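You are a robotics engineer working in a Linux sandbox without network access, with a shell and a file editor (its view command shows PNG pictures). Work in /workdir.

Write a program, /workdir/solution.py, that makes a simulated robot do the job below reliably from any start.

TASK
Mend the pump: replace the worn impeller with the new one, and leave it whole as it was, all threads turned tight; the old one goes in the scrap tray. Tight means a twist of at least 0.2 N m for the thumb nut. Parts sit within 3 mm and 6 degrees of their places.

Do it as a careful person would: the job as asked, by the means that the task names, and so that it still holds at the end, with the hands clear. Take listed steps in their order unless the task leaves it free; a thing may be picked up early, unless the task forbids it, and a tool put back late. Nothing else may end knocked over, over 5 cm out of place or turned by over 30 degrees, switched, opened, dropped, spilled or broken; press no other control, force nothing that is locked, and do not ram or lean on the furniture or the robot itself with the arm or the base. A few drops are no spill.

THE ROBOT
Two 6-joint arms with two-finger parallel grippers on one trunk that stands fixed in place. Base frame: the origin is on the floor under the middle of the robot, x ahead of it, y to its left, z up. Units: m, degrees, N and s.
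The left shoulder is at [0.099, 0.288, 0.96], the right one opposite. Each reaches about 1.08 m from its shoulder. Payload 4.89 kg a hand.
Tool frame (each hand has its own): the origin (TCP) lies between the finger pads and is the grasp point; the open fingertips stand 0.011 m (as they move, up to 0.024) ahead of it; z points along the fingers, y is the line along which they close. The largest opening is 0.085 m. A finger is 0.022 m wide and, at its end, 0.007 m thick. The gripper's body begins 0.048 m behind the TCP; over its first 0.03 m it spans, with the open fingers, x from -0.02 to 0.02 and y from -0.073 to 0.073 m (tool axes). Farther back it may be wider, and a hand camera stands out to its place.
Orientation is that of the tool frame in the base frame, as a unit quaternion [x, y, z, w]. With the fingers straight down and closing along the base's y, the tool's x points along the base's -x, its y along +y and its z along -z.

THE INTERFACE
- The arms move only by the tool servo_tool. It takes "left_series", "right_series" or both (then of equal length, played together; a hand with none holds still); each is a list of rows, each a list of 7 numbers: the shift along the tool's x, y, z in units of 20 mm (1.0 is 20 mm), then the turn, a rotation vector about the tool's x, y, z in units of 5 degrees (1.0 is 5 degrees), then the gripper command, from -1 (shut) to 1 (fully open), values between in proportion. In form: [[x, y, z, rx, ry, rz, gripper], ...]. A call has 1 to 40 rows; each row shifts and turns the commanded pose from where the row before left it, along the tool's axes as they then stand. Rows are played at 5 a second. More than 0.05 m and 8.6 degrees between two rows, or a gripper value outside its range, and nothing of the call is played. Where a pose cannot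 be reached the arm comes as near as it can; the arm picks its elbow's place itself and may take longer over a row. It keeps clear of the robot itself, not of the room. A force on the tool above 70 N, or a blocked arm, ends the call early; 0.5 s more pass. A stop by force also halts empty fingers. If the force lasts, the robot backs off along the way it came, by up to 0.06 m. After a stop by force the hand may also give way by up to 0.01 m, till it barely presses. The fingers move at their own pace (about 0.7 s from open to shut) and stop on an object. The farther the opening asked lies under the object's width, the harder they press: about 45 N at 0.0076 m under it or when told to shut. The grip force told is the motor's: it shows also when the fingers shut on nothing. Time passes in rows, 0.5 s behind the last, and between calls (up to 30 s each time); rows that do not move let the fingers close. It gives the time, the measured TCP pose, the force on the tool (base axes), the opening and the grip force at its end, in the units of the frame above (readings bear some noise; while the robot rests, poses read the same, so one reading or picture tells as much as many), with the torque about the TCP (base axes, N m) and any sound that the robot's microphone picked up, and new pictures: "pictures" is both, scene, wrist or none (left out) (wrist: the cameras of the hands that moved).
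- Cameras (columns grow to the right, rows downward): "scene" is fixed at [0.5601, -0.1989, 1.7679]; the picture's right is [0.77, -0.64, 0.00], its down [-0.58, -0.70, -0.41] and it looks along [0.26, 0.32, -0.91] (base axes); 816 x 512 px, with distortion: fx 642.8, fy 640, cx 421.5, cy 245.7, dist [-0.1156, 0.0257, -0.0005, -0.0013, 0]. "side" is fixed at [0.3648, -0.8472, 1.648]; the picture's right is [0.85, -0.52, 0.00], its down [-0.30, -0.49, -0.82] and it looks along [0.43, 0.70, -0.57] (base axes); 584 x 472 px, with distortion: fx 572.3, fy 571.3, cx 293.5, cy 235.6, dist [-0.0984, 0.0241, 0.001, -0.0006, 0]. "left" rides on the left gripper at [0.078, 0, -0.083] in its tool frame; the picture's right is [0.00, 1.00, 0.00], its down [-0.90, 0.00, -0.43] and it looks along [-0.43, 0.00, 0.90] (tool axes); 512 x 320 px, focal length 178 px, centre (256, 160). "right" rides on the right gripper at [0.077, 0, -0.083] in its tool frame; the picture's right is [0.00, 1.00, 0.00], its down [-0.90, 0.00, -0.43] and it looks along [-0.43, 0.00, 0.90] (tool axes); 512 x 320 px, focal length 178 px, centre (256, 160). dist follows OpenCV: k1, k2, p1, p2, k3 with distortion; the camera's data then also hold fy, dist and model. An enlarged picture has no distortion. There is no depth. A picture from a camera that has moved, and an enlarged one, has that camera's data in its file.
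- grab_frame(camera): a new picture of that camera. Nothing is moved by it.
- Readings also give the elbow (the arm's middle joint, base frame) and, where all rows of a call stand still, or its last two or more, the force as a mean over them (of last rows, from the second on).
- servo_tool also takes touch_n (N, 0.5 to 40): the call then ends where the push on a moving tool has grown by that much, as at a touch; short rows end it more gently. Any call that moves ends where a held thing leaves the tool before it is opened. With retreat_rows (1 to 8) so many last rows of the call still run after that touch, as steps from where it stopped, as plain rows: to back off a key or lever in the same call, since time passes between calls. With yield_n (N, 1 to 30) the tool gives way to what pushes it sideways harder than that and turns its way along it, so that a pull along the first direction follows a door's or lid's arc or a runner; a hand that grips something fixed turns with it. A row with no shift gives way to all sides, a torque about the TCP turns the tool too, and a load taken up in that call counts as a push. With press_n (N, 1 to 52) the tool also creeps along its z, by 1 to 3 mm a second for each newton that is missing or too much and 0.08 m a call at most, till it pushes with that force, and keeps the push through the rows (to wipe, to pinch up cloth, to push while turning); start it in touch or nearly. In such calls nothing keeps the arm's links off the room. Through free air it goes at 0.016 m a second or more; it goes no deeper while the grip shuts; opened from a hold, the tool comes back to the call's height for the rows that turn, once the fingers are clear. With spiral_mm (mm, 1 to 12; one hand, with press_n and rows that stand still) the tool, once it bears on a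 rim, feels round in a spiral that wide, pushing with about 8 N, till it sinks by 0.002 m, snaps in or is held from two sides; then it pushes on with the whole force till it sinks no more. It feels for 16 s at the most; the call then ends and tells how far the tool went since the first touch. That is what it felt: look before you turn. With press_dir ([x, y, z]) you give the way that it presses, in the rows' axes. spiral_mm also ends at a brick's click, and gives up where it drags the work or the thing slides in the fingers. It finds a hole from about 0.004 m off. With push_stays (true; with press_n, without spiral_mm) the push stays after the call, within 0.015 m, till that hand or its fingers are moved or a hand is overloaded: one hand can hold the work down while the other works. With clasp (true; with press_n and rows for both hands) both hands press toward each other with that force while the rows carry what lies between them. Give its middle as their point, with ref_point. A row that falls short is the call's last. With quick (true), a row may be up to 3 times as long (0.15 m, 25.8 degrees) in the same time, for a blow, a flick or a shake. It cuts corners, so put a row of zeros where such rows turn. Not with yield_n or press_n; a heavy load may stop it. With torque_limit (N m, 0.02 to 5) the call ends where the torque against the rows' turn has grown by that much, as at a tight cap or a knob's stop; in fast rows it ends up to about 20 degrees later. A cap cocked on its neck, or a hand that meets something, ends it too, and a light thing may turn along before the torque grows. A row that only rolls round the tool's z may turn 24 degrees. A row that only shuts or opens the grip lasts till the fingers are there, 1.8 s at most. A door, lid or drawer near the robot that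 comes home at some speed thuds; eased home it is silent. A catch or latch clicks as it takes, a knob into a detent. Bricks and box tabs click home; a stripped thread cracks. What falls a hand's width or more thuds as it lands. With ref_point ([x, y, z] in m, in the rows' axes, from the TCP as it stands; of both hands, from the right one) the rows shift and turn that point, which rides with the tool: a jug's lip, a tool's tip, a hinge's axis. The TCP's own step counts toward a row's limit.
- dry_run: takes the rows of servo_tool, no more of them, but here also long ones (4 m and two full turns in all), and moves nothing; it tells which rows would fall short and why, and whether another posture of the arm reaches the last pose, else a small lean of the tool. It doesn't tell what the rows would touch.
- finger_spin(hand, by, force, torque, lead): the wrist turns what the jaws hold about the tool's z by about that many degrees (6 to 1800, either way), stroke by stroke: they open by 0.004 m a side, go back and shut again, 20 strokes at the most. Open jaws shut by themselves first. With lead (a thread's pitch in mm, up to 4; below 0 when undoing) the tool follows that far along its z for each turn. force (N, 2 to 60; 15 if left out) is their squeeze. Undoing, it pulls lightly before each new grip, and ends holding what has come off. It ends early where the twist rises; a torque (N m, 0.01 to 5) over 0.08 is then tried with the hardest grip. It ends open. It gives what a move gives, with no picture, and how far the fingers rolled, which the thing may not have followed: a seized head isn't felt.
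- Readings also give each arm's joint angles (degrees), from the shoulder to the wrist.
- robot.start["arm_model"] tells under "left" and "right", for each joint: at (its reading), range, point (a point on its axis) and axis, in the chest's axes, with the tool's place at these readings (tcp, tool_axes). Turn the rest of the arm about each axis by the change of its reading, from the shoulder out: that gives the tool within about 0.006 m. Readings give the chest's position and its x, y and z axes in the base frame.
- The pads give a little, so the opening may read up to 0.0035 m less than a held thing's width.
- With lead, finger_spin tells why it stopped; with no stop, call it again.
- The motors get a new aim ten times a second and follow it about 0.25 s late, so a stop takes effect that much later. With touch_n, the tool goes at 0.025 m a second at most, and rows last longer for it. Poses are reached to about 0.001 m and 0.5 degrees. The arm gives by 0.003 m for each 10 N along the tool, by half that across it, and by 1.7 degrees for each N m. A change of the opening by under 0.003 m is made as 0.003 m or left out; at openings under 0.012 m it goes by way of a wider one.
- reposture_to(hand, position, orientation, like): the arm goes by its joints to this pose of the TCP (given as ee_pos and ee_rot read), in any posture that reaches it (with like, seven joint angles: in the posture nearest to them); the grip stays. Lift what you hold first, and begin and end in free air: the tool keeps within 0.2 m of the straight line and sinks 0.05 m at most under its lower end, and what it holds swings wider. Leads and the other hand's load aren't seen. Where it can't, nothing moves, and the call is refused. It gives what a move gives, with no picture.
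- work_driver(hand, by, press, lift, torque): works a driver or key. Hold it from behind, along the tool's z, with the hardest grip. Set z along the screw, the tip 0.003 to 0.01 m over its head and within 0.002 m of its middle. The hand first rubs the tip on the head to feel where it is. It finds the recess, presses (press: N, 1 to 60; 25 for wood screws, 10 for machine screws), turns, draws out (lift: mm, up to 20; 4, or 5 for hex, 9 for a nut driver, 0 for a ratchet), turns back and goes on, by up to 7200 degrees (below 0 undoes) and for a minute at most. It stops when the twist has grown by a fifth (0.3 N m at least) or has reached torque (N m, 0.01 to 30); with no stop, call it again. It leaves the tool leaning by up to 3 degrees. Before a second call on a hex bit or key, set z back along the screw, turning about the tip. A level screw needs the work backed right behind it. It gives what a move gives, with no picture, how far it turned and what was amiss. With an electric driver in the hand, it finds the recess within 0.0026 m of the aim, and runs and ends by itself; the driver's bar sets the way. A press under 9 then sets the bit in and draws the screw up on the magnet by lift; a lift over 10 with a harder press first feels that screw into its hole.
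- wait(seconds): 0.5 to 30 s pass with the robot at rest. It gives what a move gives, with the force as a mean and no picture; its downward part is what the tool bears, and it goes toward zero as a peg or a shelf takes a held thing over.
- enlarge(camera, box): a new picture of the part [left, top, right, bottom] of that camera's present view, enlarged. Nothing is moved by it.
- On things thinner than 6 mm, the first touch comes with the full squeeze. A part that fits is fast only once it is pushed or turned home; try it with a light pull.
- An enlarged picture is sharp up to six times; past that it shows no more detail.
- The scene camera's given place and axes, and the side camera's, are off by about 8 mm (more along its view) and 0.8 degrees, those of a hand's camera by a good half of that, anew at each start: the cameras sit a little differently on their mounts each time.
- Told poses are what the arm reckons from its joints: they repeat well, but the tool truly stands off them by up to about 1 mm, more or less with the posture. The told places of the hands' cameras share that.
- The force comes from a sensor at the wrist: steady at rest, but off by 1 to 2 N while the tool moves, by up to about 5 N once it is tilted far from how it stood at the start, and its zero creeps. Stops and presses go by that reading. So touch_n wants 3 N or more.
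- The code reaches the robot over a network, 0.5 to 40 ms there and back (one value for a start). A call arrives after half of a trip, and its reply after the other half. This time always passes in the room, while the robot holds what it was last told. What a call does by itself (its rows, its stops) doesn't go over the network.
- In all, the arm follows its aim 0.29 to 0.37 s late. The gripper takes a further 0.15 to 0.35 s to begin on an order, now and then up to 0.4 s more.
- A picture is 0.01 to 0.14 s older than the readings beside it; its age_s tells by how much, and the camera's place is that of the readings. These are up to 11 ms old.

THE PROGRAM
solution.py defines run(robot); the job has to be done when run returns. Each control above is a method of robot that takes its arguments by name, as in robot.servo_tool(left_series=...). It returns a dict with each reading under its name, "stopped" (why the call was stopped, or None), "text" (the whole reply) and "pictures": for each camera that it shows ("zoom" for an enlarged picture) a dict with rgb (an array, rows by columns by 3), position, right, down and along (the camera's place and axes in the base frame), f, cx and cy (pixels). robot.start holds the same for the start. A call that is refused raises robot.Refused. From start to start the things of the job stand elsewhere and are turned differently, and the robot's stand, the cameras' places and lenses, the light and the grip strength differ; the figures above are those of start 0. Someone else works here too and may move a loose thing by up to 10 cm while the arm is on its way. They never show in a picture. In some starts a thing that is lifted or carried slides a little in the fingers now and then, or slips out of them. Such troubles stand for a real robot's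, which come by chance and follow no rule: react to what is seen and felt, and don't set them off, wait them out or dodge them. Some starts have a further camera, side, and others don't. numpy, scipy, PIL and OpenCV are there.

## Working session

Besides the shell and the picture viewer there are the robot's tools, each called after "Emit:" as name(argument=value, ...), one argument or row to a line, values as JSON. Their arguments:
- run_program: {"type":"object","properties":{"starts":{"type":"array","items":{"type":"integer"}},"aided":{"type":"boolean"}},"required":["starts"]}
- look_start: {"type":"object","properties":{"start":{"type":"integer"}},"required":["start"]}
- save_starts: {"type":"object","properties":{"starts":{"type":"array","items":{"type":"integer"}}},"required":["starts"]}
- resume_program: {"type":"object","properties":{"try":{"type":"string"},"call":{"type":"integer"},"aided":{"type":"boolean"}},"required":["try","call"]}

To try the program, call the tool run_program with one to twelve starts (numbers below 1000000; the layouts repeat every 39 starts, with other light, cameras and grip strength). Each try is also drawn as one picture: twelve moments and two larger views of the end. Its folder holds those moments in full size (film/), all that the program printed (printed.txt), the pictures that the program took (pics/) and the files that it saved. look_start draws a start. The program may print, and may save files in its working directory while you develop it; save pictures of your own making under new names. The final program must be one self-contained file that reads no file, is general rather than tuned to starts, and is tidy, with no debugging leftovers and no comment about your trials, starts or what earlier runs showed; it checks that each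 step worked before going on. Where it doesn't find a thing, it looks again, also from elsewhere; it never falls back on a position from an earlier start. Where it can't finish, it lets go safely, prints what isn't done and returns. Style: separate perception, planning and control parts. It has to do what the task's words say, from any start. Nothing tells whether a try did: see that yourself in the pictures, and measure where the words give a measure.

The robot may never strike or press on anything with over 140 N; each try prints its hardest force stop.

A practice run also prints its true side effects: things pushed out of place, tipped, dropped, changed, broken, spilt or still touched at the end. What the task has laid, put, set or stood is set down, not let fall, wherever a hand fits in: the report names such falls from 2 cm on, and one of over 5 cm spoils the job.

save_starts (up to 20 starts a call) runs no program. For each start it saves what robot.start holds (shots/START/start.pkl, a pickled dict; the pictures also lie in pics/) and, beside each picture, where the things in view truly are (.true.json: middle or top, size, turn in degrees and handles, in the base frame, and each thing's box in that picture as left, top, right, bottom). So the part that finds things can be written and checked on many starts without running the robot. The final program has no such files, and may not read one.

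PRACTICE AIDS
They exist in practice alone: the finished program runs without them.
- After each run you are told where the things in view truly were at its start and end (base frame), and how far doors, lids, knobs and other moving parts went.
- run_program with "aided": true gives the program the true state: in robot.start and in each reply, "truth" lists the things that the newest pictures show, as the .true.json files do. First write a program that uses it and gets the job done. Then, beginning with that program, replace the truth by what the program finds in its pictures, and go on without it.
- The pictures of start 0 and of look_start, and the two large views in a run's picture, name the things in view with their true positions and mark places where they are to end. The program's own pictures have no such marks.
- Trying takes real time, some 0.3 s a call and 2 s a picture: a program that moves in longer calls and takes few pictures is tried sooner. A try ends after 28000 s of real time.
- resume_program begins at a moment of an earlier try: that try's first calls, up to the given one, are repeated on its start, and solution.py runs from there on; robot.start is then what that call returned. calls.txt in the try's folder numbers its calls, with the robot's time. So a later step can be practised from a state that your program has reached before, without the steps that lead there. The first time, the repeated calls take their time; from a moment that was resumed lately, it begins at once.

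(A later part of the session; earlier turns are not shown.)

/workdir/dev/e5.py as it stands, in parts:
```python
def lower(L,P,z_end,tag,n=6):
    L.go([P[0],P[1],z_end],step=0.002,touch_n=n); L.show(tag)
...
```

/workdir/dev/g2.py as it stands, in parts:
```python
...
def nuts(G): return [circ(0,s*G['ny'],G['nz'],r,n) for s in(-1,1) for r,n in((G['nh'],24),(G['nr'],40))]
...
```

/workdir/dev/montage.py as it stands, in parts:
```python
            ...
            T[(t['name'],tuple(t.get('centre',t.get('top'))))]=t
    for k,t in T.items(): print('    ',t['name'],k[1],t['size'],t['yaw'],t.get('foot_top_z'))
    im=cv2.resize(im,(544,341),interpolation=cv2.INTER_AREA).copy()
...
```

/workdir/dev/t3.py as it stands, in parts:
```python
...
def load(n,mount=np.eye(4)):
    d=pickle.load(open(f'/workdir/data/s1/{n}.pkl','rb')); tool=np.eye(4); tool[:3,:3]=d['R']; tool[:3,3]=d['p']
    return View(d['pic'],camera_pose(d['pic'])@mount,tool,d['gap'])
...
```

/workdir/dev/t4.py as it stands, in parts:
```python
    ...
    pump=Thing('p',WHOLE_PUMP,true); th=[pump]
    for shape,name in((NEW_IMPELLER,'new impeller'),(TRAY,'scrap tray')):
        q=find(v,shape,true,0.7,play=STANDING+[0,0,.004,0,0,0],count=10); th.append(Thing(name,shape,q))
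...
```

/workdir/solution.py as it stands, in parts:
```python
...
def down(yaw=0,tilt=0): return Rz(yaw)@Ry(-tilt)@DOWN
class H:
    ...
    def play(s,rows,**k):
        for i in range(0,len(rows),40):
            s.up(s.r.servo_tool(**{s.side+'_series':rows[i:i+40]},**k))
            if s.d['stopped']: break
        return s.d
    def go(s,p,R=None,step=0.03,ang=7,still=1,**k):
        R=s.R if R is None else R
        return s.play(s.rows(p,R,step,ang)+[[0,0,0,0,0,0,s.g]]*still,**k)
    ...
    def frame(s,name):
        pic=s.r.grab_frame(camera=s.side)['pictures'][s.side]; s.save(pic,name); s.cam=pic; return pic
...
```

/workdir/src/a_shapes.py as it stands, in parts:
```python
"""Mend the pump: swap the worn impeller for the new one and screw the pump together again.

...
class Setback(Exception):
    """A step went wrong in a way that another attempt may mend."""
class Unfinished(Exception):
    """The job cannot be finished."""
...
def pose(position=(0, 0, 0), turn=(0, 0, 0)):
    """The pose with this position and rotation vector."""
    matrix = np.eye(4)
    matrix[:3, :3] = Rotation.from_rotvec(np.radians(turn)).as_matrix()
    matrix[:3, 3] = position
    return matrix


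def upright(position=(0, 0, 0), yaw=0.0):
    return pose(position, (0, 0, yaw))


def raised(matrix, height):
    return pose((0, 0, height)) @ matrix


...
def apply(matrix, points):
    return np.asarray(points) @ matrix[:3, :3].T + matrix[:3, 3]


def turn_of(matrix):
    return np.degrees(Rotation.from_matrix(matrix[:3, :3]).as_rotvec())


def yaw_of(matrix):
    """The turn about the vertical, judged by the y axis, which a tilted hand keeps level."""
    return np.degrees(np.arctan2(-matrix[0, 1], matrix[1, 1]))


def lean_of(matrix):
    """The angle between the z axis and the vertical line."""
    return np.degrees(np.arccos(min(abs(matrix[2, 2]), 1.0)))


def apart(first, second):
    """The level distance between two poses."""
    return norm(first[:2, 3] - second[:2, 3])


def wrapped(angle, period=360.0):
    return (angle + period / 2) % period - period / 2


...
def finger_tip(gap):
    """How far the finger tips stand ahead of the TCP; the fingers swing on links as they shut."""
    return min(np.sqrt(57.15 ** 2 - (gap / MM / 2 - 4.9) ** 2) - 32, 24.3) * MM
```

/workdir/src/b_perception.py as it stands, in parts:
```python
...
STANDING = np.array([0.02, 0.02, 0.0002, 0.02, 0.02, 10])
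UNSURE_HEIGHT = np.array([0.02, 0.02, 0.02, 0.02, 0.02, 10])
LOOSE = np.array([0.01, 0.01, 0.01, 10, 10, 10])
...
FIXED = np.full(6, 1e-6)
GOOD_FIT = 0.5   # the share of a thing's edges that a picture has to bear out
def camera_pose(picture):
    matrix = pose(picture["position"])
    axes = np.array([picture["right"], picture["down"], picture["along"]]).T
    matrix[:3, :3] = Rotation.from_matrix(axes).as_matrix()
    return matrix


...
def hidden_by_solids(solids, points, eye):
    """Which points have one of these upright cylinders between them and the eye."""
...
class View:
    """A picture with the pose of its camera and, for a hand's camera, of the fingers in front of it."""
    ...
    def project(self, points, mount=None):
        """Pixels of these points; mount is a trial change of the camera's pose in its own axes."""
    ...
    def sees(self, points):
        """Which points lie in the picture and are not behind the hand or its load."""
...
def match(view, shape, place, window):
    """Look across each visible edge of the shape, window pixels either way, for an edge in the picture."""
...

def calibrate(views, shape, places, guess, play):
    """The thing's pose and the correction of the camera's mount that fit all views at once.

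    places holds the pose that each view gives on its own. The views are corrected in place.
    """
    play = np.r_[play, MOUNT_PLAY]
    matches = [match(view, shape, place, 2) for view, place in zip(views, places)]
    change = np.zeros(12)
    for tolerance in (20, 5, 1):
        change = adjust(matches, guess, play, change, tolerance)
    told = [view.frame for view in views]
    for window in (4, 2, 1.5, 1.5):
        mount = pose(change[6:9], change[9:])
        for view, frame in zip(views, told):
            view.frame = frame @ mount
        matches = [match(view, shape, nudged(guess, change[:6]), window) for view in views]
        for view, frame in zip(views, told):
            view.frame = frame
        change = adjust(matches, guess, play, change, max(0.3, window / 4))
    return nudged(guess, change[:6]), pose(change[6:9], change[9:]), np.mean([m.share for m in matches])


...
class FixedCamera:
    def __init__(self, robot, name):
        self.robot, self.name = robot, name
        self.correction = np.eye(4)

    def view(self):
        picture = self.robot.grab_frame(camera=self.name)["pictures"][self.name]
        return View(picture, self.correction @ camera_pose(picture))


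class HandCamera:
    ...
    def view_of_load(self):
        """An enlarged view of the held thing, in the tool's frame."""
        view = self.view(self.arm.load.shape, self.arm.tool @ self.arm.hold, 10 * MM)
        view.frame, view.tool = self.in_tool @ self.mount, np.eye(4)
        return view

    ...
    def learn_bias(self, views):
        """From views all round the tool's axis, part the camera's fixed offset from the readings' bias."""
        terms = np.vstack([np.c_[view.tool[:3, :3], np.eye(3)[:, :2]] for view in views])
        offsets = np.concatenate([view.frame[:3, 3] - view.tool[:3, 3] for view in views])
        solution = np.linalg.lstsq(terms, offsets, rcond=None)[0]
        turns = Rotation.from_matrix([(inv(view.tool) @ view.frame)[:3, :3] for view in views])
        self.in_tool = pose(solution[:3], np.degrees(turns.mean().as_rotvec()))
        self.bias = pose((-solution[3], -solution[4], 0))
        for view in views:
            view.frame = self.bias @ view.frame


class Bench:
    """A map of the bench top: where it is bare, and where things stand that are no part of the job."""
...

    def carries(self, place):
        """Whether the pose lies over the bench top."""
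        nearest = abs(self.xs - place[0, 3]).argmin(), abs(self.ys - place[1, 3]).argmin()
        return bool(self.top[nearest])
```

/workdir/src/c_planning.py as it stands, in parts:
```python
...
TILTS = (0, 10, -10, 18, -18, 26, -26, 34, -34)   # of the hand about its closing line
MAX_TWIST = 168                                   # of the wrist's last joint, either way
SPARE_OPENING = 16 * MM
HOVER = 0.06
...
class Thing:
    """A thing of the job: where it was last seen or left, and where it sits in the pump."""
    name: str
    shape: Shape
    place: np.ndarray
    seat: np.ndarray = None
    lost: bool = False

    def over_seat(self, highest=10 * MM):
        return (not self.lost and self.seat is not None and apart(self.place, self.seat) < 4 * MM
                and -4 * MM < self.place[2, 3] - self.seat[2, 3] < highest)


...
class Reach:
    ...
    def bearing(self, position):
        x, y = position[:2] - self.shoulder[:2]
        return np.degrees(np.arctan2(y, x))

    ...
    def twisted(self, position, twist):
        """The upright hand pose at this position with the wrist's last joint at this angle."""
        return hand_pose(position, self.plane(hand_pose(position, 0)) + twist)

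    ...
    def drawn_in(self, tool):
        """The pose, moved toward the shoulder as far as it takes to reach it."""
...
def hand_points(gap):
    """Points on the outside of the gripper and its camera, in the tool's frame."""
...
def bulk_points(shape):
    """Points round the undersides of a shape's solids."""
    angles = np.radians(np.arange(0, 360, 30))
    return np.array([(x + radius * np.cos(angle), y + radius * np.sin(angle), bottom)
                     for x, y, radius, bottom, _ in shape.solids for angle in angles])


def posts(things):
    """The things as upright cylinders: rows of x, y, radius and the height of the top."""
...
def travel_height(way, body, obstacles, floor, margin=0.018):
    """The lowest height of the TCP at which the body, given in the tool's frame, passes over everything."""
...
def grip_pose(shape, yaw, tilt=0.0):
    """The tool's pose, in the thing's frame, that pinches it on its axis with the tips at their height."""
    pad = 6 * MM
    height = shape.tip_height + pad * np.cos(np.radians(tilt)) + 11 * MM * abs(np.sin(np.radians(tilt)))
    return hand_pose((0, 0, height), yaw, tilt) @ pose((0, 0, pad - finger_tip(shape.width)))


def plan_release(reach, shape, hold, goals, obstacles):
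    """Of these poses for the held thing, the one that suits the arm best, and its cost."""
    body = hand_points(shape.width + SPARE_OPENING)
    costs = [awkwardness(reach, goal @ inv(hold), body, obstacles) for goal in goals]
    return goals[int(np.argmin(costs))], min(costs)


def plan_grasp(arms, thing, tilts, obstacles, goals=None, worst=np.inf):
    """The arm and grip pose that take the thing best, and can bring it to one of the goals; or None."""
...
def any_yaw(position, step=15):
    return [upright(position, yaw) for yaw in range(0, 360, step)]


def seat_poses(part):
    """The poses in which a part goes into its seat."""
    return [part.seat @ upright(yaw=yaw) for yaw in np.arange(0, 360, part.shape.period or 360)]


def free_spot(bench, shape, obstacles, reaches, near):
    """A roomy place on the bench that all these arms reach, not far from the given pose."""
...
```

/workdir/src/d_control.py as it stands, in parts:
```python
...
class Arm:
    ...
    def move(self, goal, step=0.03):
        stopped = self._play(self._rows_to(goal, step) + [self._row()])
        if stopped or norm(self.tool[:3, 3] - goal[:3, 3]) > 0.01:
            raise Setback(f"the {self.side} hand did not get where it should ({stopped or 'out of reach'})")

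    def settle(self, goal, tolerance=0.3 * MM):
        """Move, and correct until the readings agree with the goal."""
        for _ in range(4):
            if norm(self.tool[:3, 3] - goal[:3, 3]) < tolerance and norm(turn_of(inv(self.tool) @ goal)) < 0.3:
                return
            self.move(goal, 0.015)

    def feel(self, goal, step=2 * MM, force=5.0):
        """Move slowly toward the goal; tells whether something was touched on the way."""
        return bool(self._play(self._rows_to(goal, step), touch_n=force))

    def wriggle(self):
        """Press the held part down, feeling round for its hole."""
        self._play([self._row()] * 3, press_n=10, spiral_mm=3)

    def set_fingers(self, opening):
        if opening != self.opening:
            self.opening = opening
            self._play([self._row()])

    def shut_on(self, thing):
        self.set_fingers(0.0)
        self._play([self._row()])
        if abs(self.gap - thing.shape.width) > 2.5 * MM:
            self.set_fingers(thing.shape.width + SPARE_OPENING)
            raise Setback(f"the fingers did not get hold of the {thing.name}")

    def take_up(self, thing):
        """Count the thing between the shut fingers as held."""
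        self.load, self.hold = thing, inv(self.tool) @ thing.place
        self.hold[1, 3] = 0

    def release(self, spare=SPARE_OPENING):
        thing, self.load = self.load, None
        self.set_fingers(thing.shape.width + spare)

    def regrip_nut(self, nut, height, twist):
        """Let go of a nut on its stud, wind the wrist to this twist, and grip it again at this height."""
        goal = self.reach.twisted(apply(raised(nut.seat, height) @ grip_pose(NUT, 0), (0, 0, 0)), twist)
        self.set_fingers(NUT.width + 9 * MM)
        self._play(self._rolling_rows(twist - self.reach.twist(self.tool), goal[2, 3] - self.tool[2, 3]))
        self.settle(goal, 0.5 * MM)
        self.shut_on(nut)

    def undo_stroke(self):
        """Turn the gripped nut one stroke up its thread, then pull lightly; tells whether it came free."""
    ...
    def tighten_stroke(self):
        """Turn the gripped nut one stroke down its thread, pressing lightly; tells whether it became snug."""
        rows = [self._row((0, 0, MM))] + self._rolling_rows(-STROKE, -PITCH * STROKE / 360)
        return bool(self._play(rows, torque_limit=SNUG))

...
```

View /workdir/dev/m.png

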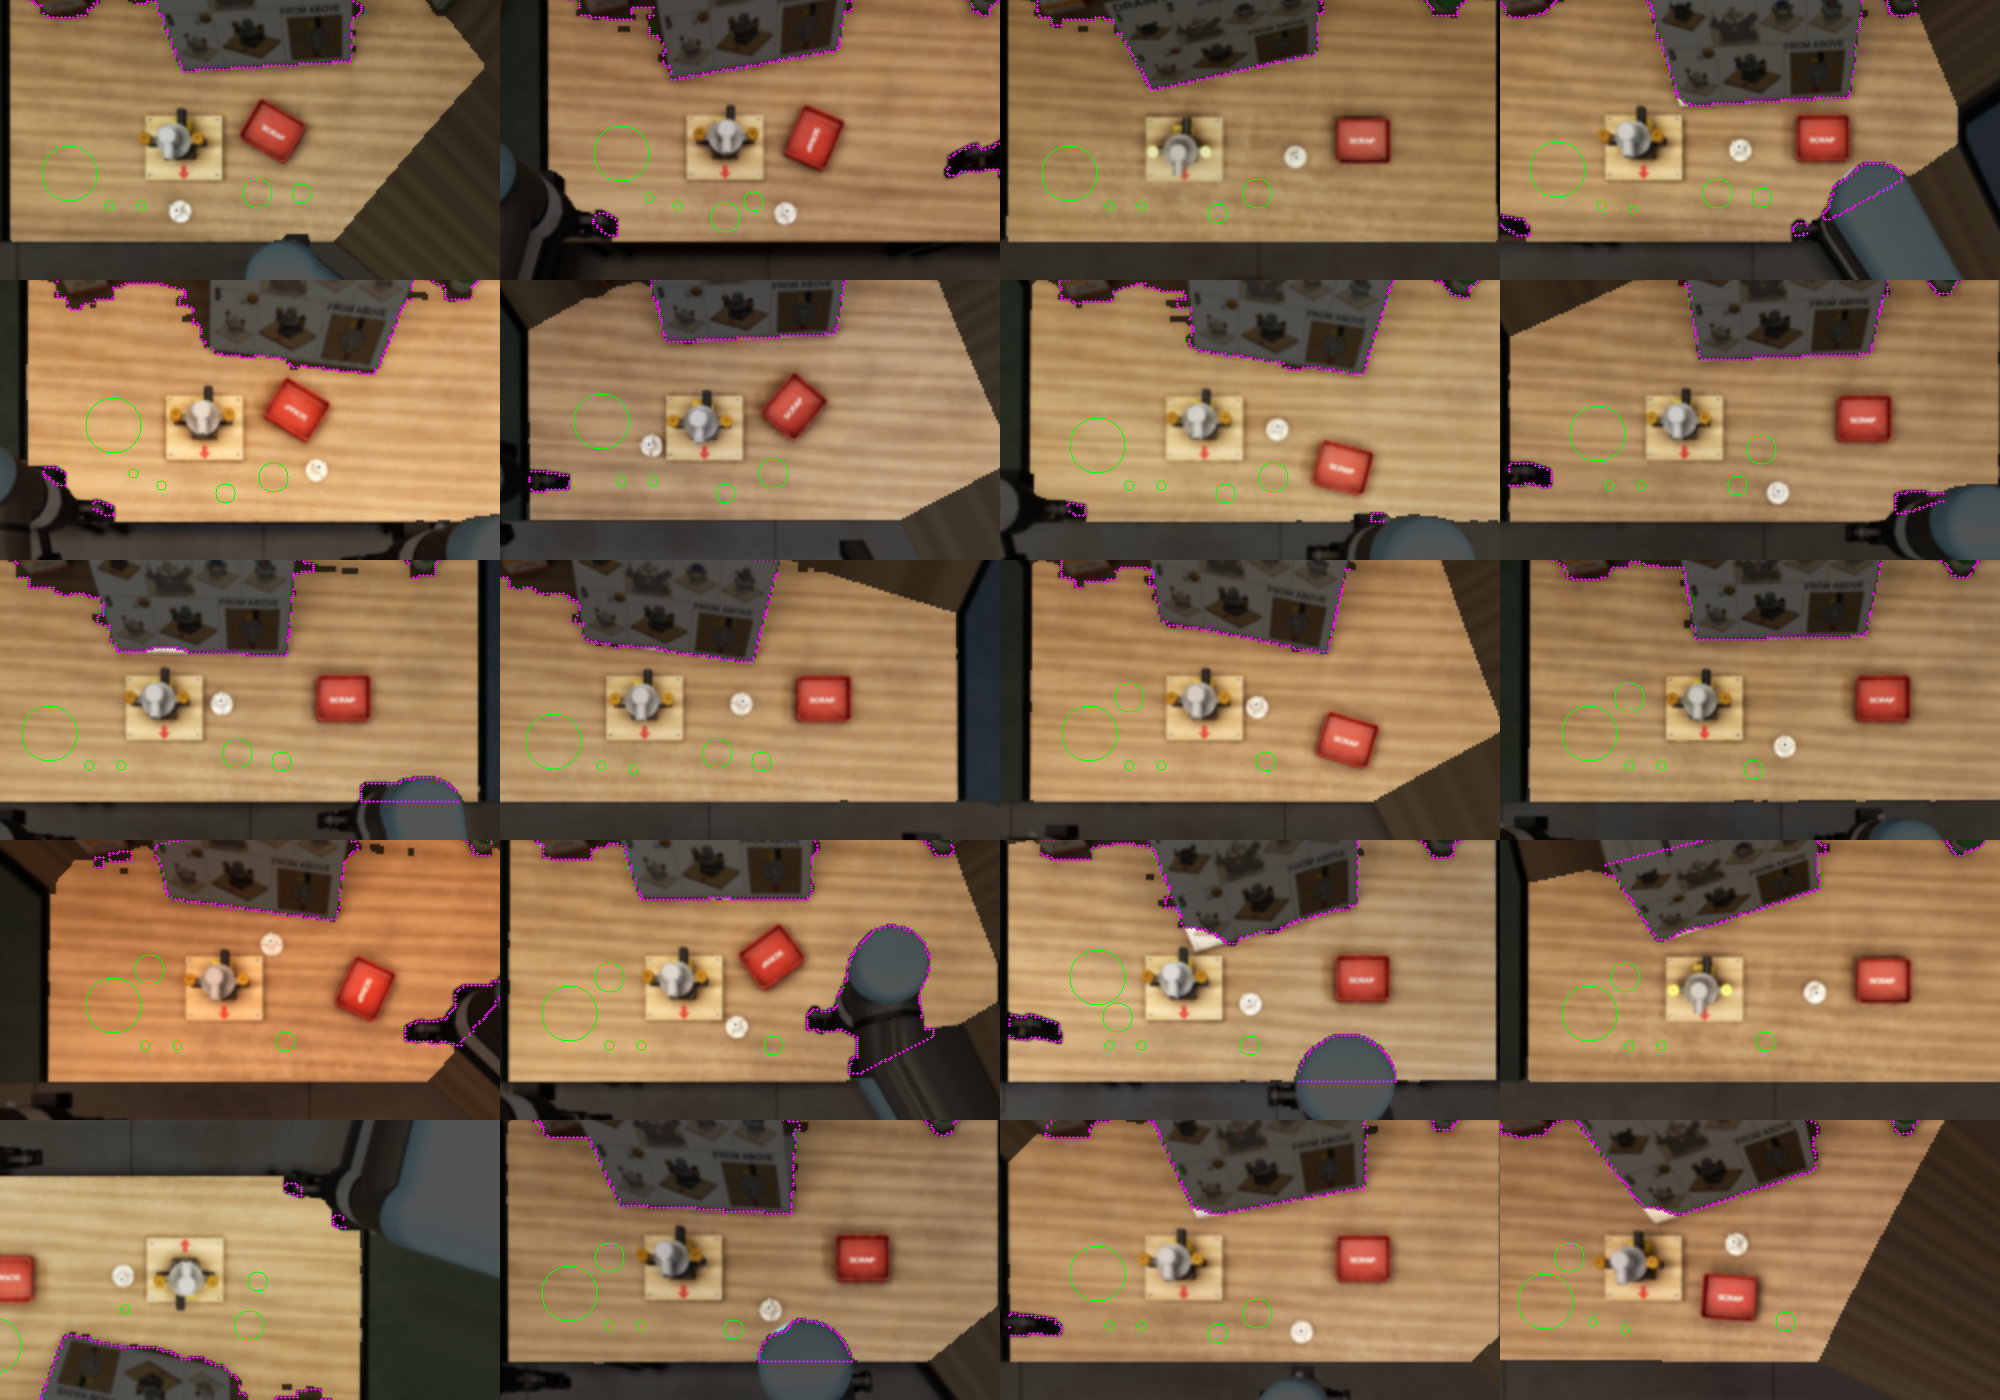

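```bash
cd /workdir; cat > src/e_job.py <<'EOF'
# ======================================================================================
# The job
# ======================================================================================

USUAL_BENCH_HEIGHT = 0.73
NO_OBSTACLES = np.zeros((0, 4))
ATTEMPTS = 8


class Workshop:
    """Both arms and all cameras, with what is known of the things: looking, taking and putting."""

    def __init__(self, robot):
        self.arms = [Arm(robot, side) for side in ("left", "right")]
        self.fixed_cameras = [FixedCamera(robot, name) for name in ("scene", "side") if name in robot.start["pictures"]]
        self.things, self.bench, self.pump = [], None, None
        self.working = None   # the arm that is out over the bench

    # ---- moving

    def obstacles(self, but=None):
        return posts(thing for thing in self.things if thing is not but and not thing.lost)

    def surroundings(self, but):
        return np.vstack([self.obstacles(but), self.bench.strangers])

    def travel(self, arm, goal):
        """Bring the hand, and what it holds, to the goal: up, over all that is known, and down."""
        if self.working not in (None, arm):
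            self.rest(self.working)
        self.working = arm
        goal = arm.reach.drawn_in(goal)
        body = hand_points(arm.gap)
        if arm.load is not None:
            body = np.vstack([body, apply(arm.hold, bulk_points(arm.load.shape))])
        way = arm.reach.way(arm.tool, goal, 0.015)
        height = travel_height(way, body, self.obstacles(arm.load), self.pump.place[2, 3])
        corners = [raised(end, height - end[2, 3]) for end in (arm.tool, goal) if end[2, 3] < height - 3 * MM]
        for corner in corners + [goal]:
            arm.move(arm.reach.drawn_in(corner), 0.04 if arm.load is None else 0.03)

    def rest(self, arm):
        """Take the hand out of the way, and out of the fixed cameras' view of the bench."""
        goal = arm.reach.twisted(arm.reach.shoulder + [0.42, 0.1 * arm.reach.sense, 0.08], 0)
        if self.pump is None:
            arm.move(goal, 0.04)
        else:
            self.travel(arm, goal)
        self.working = None

    def viewpoint(self, arm, place, height, twist=0):
        return arm.reach.twisted(place[:3, 3] + [0, 0, height], twist)

    # ---- looking

    def survey(self):
        """Find the pump and measure it, and the cameras against it. Gives the scene camera's view."""
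        for arm in self.arms:
            self.rest(arm)
        views = [camera.view() for camera in self.fixed_cameras]
        ahead = upright((0.85, 0, USUAL_BENCH_HEIGHT))
        sightings = (find(view, WHOLE_PUMP, ahead, 0.5, play=UNSURE_HEIGHT) for view in views)
        place = next((place for place in sightings if place is not None), None)
        if place is None:
            raise Setback("the pump is not to be seen")
        self.pump = Thing("pump", WHOLE_PUMP, place)
        self.things = [self.pump]
        self.arms.sort(key=lambda arm: norm(arm.reach.shoulder[:2] - place[:2, 3]))
        self.measure_pump(self.arms[0])
        self.calibrate_helper(self.arms[1])
        for camera, view in zip(self.fixed_cameras, views):
            place = find(view, WHOLE_PUMP, self.pump.place, 0.06, 5, UNSURE_HEIGHT, count=2)
            if place is not None:
                view.frame = self.pump.place @ inv(place) @ view.frame
                camera.frame = view.frame
        return views[0]

    def sight_pump(self, arm, swing=8):
        view = arm.camera.view(WHOLE_PUMP, self.pump.place, 5 * MM)
        place = find(view, WHOLE_PUMP, self.pump.place, 0.04, swing, UNSURE_HEIGHT + [0, 0, 0, 0.7, 0.7, 0], count=2)
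        if place is None:
            raise Setback(f"the {arm.side} hand's camera does not find the pump")
        return view, place

    def measure_pump(self, arm):
        """Feel the pump's height, then look at it from all round; that also shows how the camera sits."""
        top = WHOLE_PUMP.height
        self.travel(arm, self.viewpoint(arm, self.pump.place, top + 0.08))
        place = self.sight_pump(arm, 180)[1]
        self.pump.place = upright(place[:3, 3], yaw_of(place))
        arm.set_fingers(0.0)
        on_top = self.viewpoint(arm, self.pump.place, top + finger_tip(0))
        arm.move(arm.reach.drawn_in(raised(on_top, 0.022)))
        if not arm.feel(raised(on_top, -0.025), force=4):
            raise Setback("the fingers did not touch the top of the pump")
        self.pump.place[2, 3] = arm.tool[2, 3] - finger_tip(0) - top
        self.back_off(arm)
        arm.set_fingers(0.085)
        sightings = []
        for twist, aside in ((-150, 0.03), (-75, -0.03), (0, 0.0), (75, 0.03), (150, -0.03)):
            beside = upright(self.pump.place[:3, 3], arm.reach.bearing(self.pump.place[:3, 3])) @ pose((0, aside, 0))
            arm.move(arm.reach.drawn_in(self.viewpoint(arm, beside, top + 0.055, twist)))
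            sightings.append(self.sight_pump(arm))
        views, places = zip(*sightings)
        arm.camera.learn_bias(views)
        places = [arm.camera.bias @ place for place in places]
        place, arm.camera.mount, share = calibrate(views, WHOLE_PUMP, places, self.pump.place, STANDING)
        if share < GOOD_FIT:
            raise Setback("the views of the pump do not agree")
        self.pump.place = place

    def calibrate_helper(self, arm):
        """The other hand's camera needs less exactness: one look at the measured pump does."""
        self.travel(arm, self.viewpoint(arm, self.pump.place, WHOLE_PUMP.height + 0.07, -14 * arm.reach.sense))
        view, place = self.sight_pump(arm)
        arm.camera.mount = calibrate([view], WHOLE_PUMP, [place], self.pump.place, FIXED)[1]

    def spot(self, view, thing, reach, wrong=()):
        """Search a view for a thing that stands somewhere on the bench; tells whether it is there."""
        def allowed(place):
            others = [other.place for other in self.things
                      if other is not thing and other.shape is not TRAY and not other.lost]
            return ((self.bench is None or self.bench.carries(place))
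                    and all(apart(place, other) > 0.02 for other in [*others, *wrong]))

        guess = upright((*thing.place[:2, 3], self.pump.place[2, 3]), yaw_of(thing.place))
        place = find(view, thing.shape, guess, reach, play=STANDING + [0, 0, 0.004, 0, 0, 0], allowed=allowed, count=10)
        if place is not None:
            thing.place, thing.lost = place, False
        return place is not None

    def seek(self, thing, wrong=()):
        """Find a lost thing: with the hands' cameras from several sides, and with the fixed cameras."""
        print(f"Looking for the {thing.name}.")
        last = upright((*thing.place[:2, 3], self.pump.place[2, 3]))
        stations = (((0, 0), 0), ((0, 0.12), -90), ((0, -0.12), 90), ((-0.12, 0), 160), ((0, 0.3), 0), ((0, -0.3), 0))
        for number, ((x, y), twist) in enumerate(stations):
            if number == 1 and self.working.load is None:
                self.rest(self.working)
                if any(self.spot(camera.view(), thing, 0.6, wrong) for camera in self.fixed_cameras):
                    return
            centre = last @ pose((x, y, 0))
            arm = next((arm for arm in self.arms if arm.load is not None),
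                       min(self.arms, key=lambda arm: norm(arm.reach.shoulder - centre[:3, 3])))
            self.travel(arm, self.viewpoint(arm, centre, 0.21, twist))
            if self.spot(arm.camera.view(), thing, 0.35, wrong):
                return
            if thing.seat is not None and self.sight(arm, thing, thing.seat):
                return
        raise Setback(f"the {thing.name} is not to be found")

    def sight(self, arm, thing, guess):
        """Measure a thing with the camera of the hand that hovers over it; tells whether it is there."""
        view = arm.camera.view(thing.shape, guess, 0.015)
        levels = [self.bench.height] + ([thing.seat[2, 3]] if thing.seat is not None else [])
        known_height = any(abs(guess[2, 3] - level) < MM for level in levels)
        for play in [STANDING] * known_height + [UNSURE_HEIGHT]:
            place = find(view, thing.shape, upright(guess[:3, 3], yaw_of(guess)), 0.02, play=play, count=3)
            if place is not None:
                thing.place, thing.lost = place, False
                return True
        return False

    def approach(self, thing, plan):
        """Hover over a thing until it is seen where the plan has it; gives that plan."""
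        wrong = []
        for _ in range(8):
            if thing.lost:
                self.seek(thing, wrong[1:])
            arm, grip = chosen = plan()
            if arm.load is None:
                arm.set_fingers(thing.shape.width + SPARE_OPENING)
            self.travel(arm, raised(thing.place @ grip, HOVER))
            expected = thing.place
            if not self.sight(arm, thing, expected):
                print(f"The {thing.name} is not where it was.")
                wrong.append(expected)
                thing.lost = not self.spot(arm.camera.view(), thing, 0.18, wrong)
            elif apart(thing.place, expected) < 8 * MM and abs(wrapped(yaw_of(thing.place) - yaw_of(expected))) < 10:
                return chosen
        raise Setback(f"the {thing.name} could not be pinned down")

    def check_hold(self, arm):
        """See how the held thing sits in the fingers; tells whether that could be made out."""
        hold = find_in_fingers(arm.camera.view_of_load(), arm.load.shape, arm.hold)
        if hold is not None:
            arm.hold = hold
        return hold is not None

    # ---- taking and putting

    def reach_down(self, arm, thing, grip):
        """From hovering over a thing, bring the open fingers round it."""
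        goal = thing.place @ grip
        arm.settle(raised(goal, thing.shape.height - thing.shape.tip_height + 8 * MM), 0.6 * MM)
        if arm.feel(goal, 4 * MM) and arm.tool[2, 3] > goal[2, 3] + 2 * MM:
            raise Setback(f"the fingers met something on their way to the {thing.name}")

    def lift(self, arm, thing):
        arm.take_up(thing)
        if arm.feel(raised(arm.tool, 0.024), 5 * MM, 15):
            arm.release()
            raise Setback(f"the {thing.name} does not come away")

    def take(self, thing, arms, tilts, goals=None):
        """Take a thing so that it can be brought to one of the goals, by way of the bench if need be."""
        def plan():
            nonlocal direct
            in_pump = thing.over_seat()
            around = NO_OBSTACLES if in_pump else self.surroundings(thing)
            chosen = plan_grasp(arms, thing, (0,) if in_pump else tilts, around, goals, worst=4)
            direct = chosen is not None
            chosen = chosen or plan_grasp(self.arms, thing, (0,) if in_pump else TILTS, around)
            if chosen is None:
                raise Unfinished(f"the {thing.name} lies out of reach")
            return chosen

        direct = False
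        for _ in range(3):
            arm, grip = self.approach(thing, plan)
            self.reach_down(arm, thing, grip)
            arm.shut_on(thing)
            self.lift(arm, thing)
            if direct:
                return arm
            self.put_aside(arm, self.arms)
        raise Setback(f"no good grip on the {thing.name} was found")

    def bring_over(self, arm, goals, height):
        """Carry the held thing to this height over the handiest of the goals; gives that goal."""
        goal, cost = plan_release(arm.reach, arm.load.shape, arm.hold, goals, self.surroundings(arm.load))
        if cost == np.inf:
            raise Setback(f"the {arm.load.name} cannot be brought there as it is held")
        self.travel(arm, raised(goal, height) @ inv(arm.hold))
        return goal

    def set_down(self, arm, goal):
        """Lower the held thing until it stands at the goal, and let go."""
        thing = arm.load
        seen = self.check_hold(arm)
        arm.move(raised(goal, thing.place[2, 3] - goal[2, 3]) @ inv(arm.hold), 0.015)
        if not arm.feel(raised(goal, -0.015) @ inv(arm.hold), 4 * MM):
            raise Setback(f"the {thing.name} found nothing to stand on")
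        if seen and thing.place[2, 3] > goal[2, 3] + 5 * MM:
            self.bench.keep_off(goal, thing.shape.radius)
            raise Setback(f"something is in the way of the {thing.name}")
        arm.release()
        thing.place, thing.lost = upright((*thing.place[:2, 3], goal[2, 3]), yaw_of(thing.place)), not seen
        self.back_off(arm)

    def back_off(self, arm):
        arm.move(arm.reach.drawn_in(raised(arm.tool, 0.03)), 0.015)

    def put_aside(self, arm, arms):
        """Stand the held thing on a free place of the bench that these arms reach."""
        thing = arm.load
        spot = free_spot(self.bench, thing.shape, self.obstacles(thing), [each.reach for each in arms], thing.place)
        self.set_down(arm, self.bring_over(arm, any_yaw(spot), 0.03))

    def recover(self):
        """After a setback: get the hand clear, and stand whatever it holds on the bench."""
        arm = self.working
        if arm is None:
            return
        if arm.load is None:
            arm.set_fingers(max(arm.opening, min(arm.gap + 9 * MM, 0.085)))
        self.back_off(arm)
        if arm.load is not None:
            self.put_aside(arm, {arm, self.arms[0]})

    def leave(self):
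        """Let go safely and take the hand away."""
        self.recover()
        if self.working is not None:
            self.rest(self.working)


class Repair:
    """The steps of the job. Each checks its result, and can be begun anew after a setback."""

    def __init__(self, robot):
        self.shop = Workshop(robot)
        self.arm = None   # the arm that works at the pump
        self.nuts = [Thing("first nut", NUT), Thing("second nut", NUT)]
        self.cover, self.plate = Thing("cover", COVER), Thing("inlet plate", PLATE)
        self.worn, self.new = Thing("worn impeller", WORN_IMPELLER), Thing("new impeller", NEW_IMPELLER)
        self.tray = Thing("scrap tray", TRAY)

    def steps(self):
        def each(words, step, parts):
            return [(words.format(part.name), partial(step, part)) for part in parts]

        return [("find the pump, the new impeller and the tray", self.get_ready),
                *each("take off the {}", self.take_off, [*self.nuts, self.cover, self.plate]),
                ("put the worn impeller in the scrap tray", self.scrap),
                *each("fit the {}", self.fit_part, [self.new, self.plate, self.cover]),
                *each("screw on the {}", self.screw_on, self.nuts),
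                *each("tighten the {}", self.tighten, self.nuts[::-1])]

    def attempt(self, step):
        for number in range(ATTEMPTS):
            try:
                if number:
                    self.shop.recover()
                return step()
            except Setback as setback:
                print(f"Setback: {setback}.")
        raise Unfinished("there were too many setbacks")

    def get_ready(self):
        shop = self.shop
        view = shop.survey()
        self.arm, pump = shop.arms[0], shop.pump
        seats = {self.nuts[0]: (STUD_Y, NUT_Z), self.nuts[1]: (-STUD_Y, NUT_Z),
                 self.cover: (0, COVER_Z), self.plate: (0, PLATE_Z), self.worn: (0, IMPELLER_Z)}
        for part, (y, z) in seats.items():
            part.place = part.seat = pump.place @ pose((0, y * MM, z * MM))
        for thing in (self.new, self.tray):
            thing.place = pump.place
            if not shop.spot(view, thing, 0.7):
                shop.seek(thing)
            thing.place[2, 3] = pump.place[2, 3]
        shop.bench = Bench(view, pump.place, [pump, self.new, self.tray])
        pump.shape = PUMP_BODY
        shop.things += [*seats, self.new, self.tray]

    def reach_for_nut(self, nut):
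        """Bring the open fingers round a nut on its stud; tells whether it is on its stud."""
        def plan():
            return self.arm, inv(nut.place) @ self.arm.reach.twisted(apply(nut.place @ grip_pose(NUT, 0), (0, 0, 0)), 0)

        if nut.lost:
            self.shop.seek(nut)
        if nut.over_seat():
            _, grip = self.shop.approach(nut, plan)
        if nut.over_seat():
            self.arm.set_fingers(NUT.width + 9 * MM)
            self.shop.reach_down(self.arm, nut, grip)
        return nut.over_seat()

    def unscrew(self, nut):
        """With the fingers round a nut on its stud, undo it and lift it off."""
        arm = self.arm
        height = max(nut.place[2, 3] - nut.seat[2, 3], 0)
        for _ in range(12):
            arm.regrip_nut(nut, height, -MAX_TWIST)
            free = arm.undo_stroke()
            height = min(height + PITCH * STROKE / 360, THREAD_LENGTH)
            nut.place = raised(nut.seat, height)
            if free:
                nut.place = arm.tool @ inv(grip_pose(NUT, 0))
                return self.shop.lift(arm, nut)
        raise Setback(f"the {nut.name} does not come off")

    def take_off(self, part):
        shop, arm = self.shop, self.arm
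        if part.shape is NUT and self.reach_for_nut(part):
            self.unscrew(part)
        else:
            arm = shop.take(part, shop.arms, TILTS)
        shop.put_aside(arm, {arm, self.arm})

    def in_tray(self):
        inside = apply(inv(self.tray.place), self.worn.place[:3, 3])
        return (abs(inside[:2]) < TRAY_INSIDE - 0.02).all() and abs(inside[2] - TRAY_FLOOR) < 5 * MM

    def scrap(self):
        shop, worn, tray = self.shop, self.worn, self.tray

        def goals():
            return any_yaw(tray.place[:3, 3] + [0, 0, TRAY_FLOOR])

        def plan():
            goal, cost = plan_release(arm.reach, worn.shape, arm.hold, goals(), shop.bench.strangers)
            if cost == np.inf:
                raise Setback("the tray has moved out of this hand's reach")
            return arm, inv(tray.place) @ raised(goal, 0.02) @ inv(arm.hold)

        if self.new.seat is None:
            shop.approach(worn, lambda: plan_grasp([self.arm], worn, (0,), NO_OBSTACLES))
            if not worn.over_seat():
                raise Setback("the worn impeller is not to be seen on its shaft")
            self.new.seat = worn.seat = upright(worn.seat[:3, 3], yaw_of(worn.place))
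        arm = shop.take(worn, shop.arms, TILTS, goals())
        shop.approach(tray, plan)
        shop.set_down(arm, shop.bring_over(arm, goals(), 0.04))
        shop.back_off(arm)
        worn.lost = not shop.sight(arm, worn, worn.place)
        if worn.lost or not self.in_tray():
            raise Setback("the worn impeller is not seen in the tray")

    def insert(self, part, entry, rest=0.0):
        """Lower a part into its seat, from this height over it down to the height where it comes to rest."""
        shop, arm = self.shop, self.arm
        shop.take(part, [arm], (0,), seat_poses(part))
        goal = shop.bring_over(arm, seat_poses(part), entry + 0.012)
        for _ in range(3):
            if not shop.check_hold(arm) or lean_of(arm.hold) > 8:
                raise Setback(f"the {part.name} does not sit in the fingers as it should")
            arm.settle(raised(goal, entry + 4 * MM) @ inv(arm.hold))
            arm.feel(raised(goal, rest - 4 * MM) @ inv(arm.hold))
            if part.place[2, 3] > goal[2, 3] + rest + 2.5 * MM:
                arm.wriggle()
            if part.place[2, 3] < goal[2, 3] + rest + 2.5 * MM:
                arm.release(9 * MM if part.shape is NUT else SPARE_OPENING)
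                part.place = raised(goal, rest)
                return
            arm.move(raised(arm.tool, goal[2, 3] + entry + 0.012 - part.place[2, 3]), 0.01)
        raise Setback(f"the {part.name} does not go into its place")

    def check_seated(self, part):
        shop, arm = self.shop, self.arm
        shop.back_off(arm)
        shop.travel(arm, shop.viewpoint(arm, part.seat, grip_pose(part.shape, 0)[2, 3] + HOVER))
        place, share = fit(arm.camera.view(part.shape, part.place, 0.01), part.shape, part.place, LOOSE, 3 * MM)
        if share < GOOD_FIT:
            part.lost = True
            raise Setback(f"the {part.name} is not seen in its place")
        expected, part.place = part.place, place
        if norm(place[:3, 3] - expected[:3, 3]) > 2.7 * MM or norm(turn_of(inv(expected) @ place)) > 5:
            raise Setback(f"the {part.name} does not sit right")
        part.place = expected

    def fit_part(self, part):
        self.insert(part, {NEW_IMPELLER: 21 * MM, PLATE: 11 * MM, COVER: 20 * MM}[part.shape])
        self.check_seated(part)

    def screw_on(self, nut):
        arm = self.arm
        if not self.reach_for_nut(nut):
            self.insert(nut, (STUD_TOP - NUT_Z) * MM, THREAD_LENGTH)
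        height = nut.place[2, 3] - nut.seat[2, 3]
        for _ in range(10):
            arm.regrip_nut(nut, height, MAX_TWIST)
            snug = arm.tighten_stroke()
            height = max(height - PITCH * STROKE / 360, 0)
            if snug:
                break
        else:
            raise Setback(f"the {nut.name} does not get snug")
        arm.set_fingers(NUT.width + 9 * MM)
        nut.place = nut.seat
        self.check_seated(nut)

    def tighten(self, nut):
        arm = self.arm
        if not self.reach_for_nut(nut):
            raise Setback(f"the {nut.name} is not on its stud")
        for _ in range(4):
            arm.regrip_nut(nut, 0, 90)
            twist = arm.tighten(170)
            if twist > 0.9 * TIGHT:
                break
        else:
            raise Setback(f"the {nut.name} does not get tight")
        arm.set_fingers(NUT.width + 9 * MM)
        print(f"The {nut.name} bears {twist:.2f} N m.")
        self.check_seated(nut)


def run(robot):
    repair = Repair(robot)
    steps = repair.steps()
    try:
        while steps:
            repair.attempt(steps[0][1])
            print(f"Done: {steps.pop(0)[0]}.")
    except (Unfinished, robot.Refused) as reason:
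        print(f"Giving up, as {reason}. Not done: {'; '.join(name for name, _ in steps)}.")
    try:
        repair.attempt(repair.shop.leave)
    except (Unfinished, robot.Refused) as reason:
        print(f"The hand could not be taken away, as {reason}.")
EOF
python3 - <<'EOF'
def sub(path, old, new):
    s=open(path).read()
    assert s.count(old)==1,(path,old,s.count(old))
    open(path,'w').write(s.replace(old,new))
b='/workdir/src/b_perception.py'
sub(b,"""        self.correction = np.eye(4)

    def view(self):
        picture = self.robot.grab_frame(camera=self.name)["pictures"][self.name]
        return View(picture, self.correction @ camera_pose(picture))""","""        self.frame = camera_pose(robot.start["pictures"][name])

    def view(self):
        return View(self.robot.grab_frame(camera=self.name)["pictures"][self.name], self.frame)""")
sub(b,"""    def carries(self, place):""","""    def keep_off(self, place, radius):
        \"\"\"Note that something unknown is in the way here.\"\"\"
        self.room = np.minimum(self.room, norm(self.cells - place[:2, 3], axis=2) - radius)

    def carries(self, place):""")
sub('/workdir/src/c_planning.py',"""    place: np.ndarray
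    seat: np.ndarray = None""","""    place: np.ndarray = None
    seat: np.ndarray = None""")
EOF
cat > dev/dbg.py <<'EOF'


# ---- debug harness (development only)
import pickle as _pickle, time as _time, traceback as _tb, sys as _sys
np.set_printoptions(precision=1, suppress=True, linewidth=220)
_S = {"n": 0, "t": 0.0, "truth": {}, "k": 0}
def _show(p): return None if p is None else np.r_[p[:3, 3] * 1000, turn_of(p)]
def _stack():
    return ">".join(f.name for f in _tb.extract_stack()[:-2] if not f.name.startswith(("_", "<")) and f.name not in ("run", "attempt", "call") and "solution" in f.filename)
def _name(shape): return next(k for k, v in globals().items() if v is shape)
def _overlay(view, shape, place, tag):
    k = 1.5 if view.size[0] < 900 else 1
    im = cv2.resize(np.clip(view.image, 0, 255).astype("u1")[:, :, ::-1], None, fx=k, fy=k)
    if place is not None:
        w = apply(place, shape.points); seen = view.sees(w) & ~hidden_by_solids(shape.solids, shape.points, apply(inv(place), view.frame[:3, 3]))
        for (u, v), s in zip((view.project(w) + .5) * k - .5, seen):
            if abs(u) < 1e4 and abs(v) < 1e4: cv2.circle(im, (int(u * 16), int(v * 16)), 18, (0, 255, 0) if s else (255, 0, 255), -1, cv2.LINE_AA, 4)
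    _S["k"] += 1
    cv2.putText(im, f"{_S['n']} {tag}", (3, 20), 0, 0.7, (255, 255, 0), 2)
    cv2.imwrite(f"o{_S['n']:03d}_{_S['k']:03d}_{tag.split()[0]}.jpg", im)
class _Robot:
    def __init__(self, robot): self._r = robot; self.start = robot.start; self.Refused = robot.Refused
    def __getattr__(self, name):
        def call(**kw):
            r = getattr(self._r, name)(**kw); _S["n"] += 1; _S["t"] = r.get("time", _S["t"])
            if name == "servo_tool":
                s = "left" if "left_series" in kw else "right"
                T = pose(r[s + "_ee_pos"]); T[:3, :3] = Rotation.from_quat(r[s + "_ee_rot"]).as_matrix()
                opt = {k: v for k, v in kw.items() if "series" not in k}
                print(f"  #{_S['n']} t{r['time']:.0f} {s[0]} {len(kw[s + '_series'])}r {opt or ''} p{T[:3, 3] * 1000} yaw{yaw_of(T):.1f} lean{lean_of(T):.1f} j7 {r[s + '_joint angles'][6]:.0f} gap{r[s + '_finger_gap'] * 1000:.1f} F{np.array(r[s + '_wrist_force'])} Tz{r[s + '_ft_torque'][2]:.3f} {_stack()}"
                      + (f" STOP {r['stopped']}" if r["stopped"] else "") + "".join(" ** " + l for l in r["text"].splitlines() if any(w in l.lower() for w in ("sound", "short", "spiral", "felt", "hear"))))
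            else:
                print(f"  #{_S['n']} {name} {kw} {_stack()}")
            for th in r.get("truth") or []:
                if "centre" not in th: continue
                key = (th["name"], tuple(th["centre"]), th.get("tilt"), th.get("yaw"))
                if key not in _S["truth"] and name != "servo_tool":
                    _S["truth"][key] = 1; print("      truth", th["name"], th["centre"], "yaw", th.get("yaw"), "tilt", th.get("tilt"), "foot", th.get("foot_top_z"))
            return r
        return call
_find, _fif, _run, _calibrate, _seated = find, find_in_fingers, run, calibrate, Repair.check_seated
def find(view, shape, guess, reach, *a, **k):
    t = _time.process_time(); p = _find(view, shape, guess, reach, *a, **k)
    share = match(view, shape, p, 2.5).share if p is not None else 0
    print(f"    find {_name(shape)} guess {_show(guess)} -> {_show(p)} share {share:.2f} ({_time.process_time() - t:.1f}s)")
    _overlay(view, shape, p if p is not None else guess, f"{_name(shape)} {share:.2f}")
    return p
def find_in_fingers(view, shape, hold):
    t = _time.process_time(); p = _fif(view, shape, hold)
    share = match(view, shape, p, 2.5).share if p is not None else 0
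    print(f"    held {_name(shape)} at {hold[:3, 3] * 1000} change {None if p is None else np.r_[(p - hold)[:3, 3] * 1000, turn_of(p @ inv(hold))]} share {share:.2f} ({_time.process_time() - t:.1f}s)")
    _overlay(view, shape, p if p is not None else hold, f"held{_name(shape)} {share:.2f}")
    return p
def calibrate(*a):
    r = _calibrate(*a); print("    calibrate", _show(r[0]), "mount", np.array2string(_show(r[1]), precision=2), "share", round(r[2], 2)); return r
_fit = fit
def fit(view, shape, guess, play, doubt):
    r = _fit(view, shape, guess, play, doubt)
    if _sys._getframe(1).f_code.co_name.startswith("check"):
        print(f"    seated {_name(shape)} {np.r_[(r[0] - guess)[:3, 3] * 1000, turn_of(r[0] @ inv(guess))]} share {r[1]:.2f}"); _overlay(view, shape, r[0], f"seated{_name(shape)} {r[1]:.2f}")
    return r
def run(robot):
    t = _time.time()
    try: _run(_Robot(robot))
    except Exception: print(_tb.format_exc())
    print("sim", _S["t"], "real", round(_time.time() - t), "calls", _S["n"])
EOF
cat > dev/build.sh <<'EOF'
#!/bin/bash
cd /workdir
cat src/[a-e]_*.py > solution.py
if [ "$1" != clean ]; then cat dev/dbg.py >> solution.py; fi
python3 -c "import ast,sys; ast.parse(open('/workdir/solution.py').read())" && wc -l solution.py
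EOF
chmod +x dev/build.sh; dev/build.sh
```

```text
1416 solution.py
```

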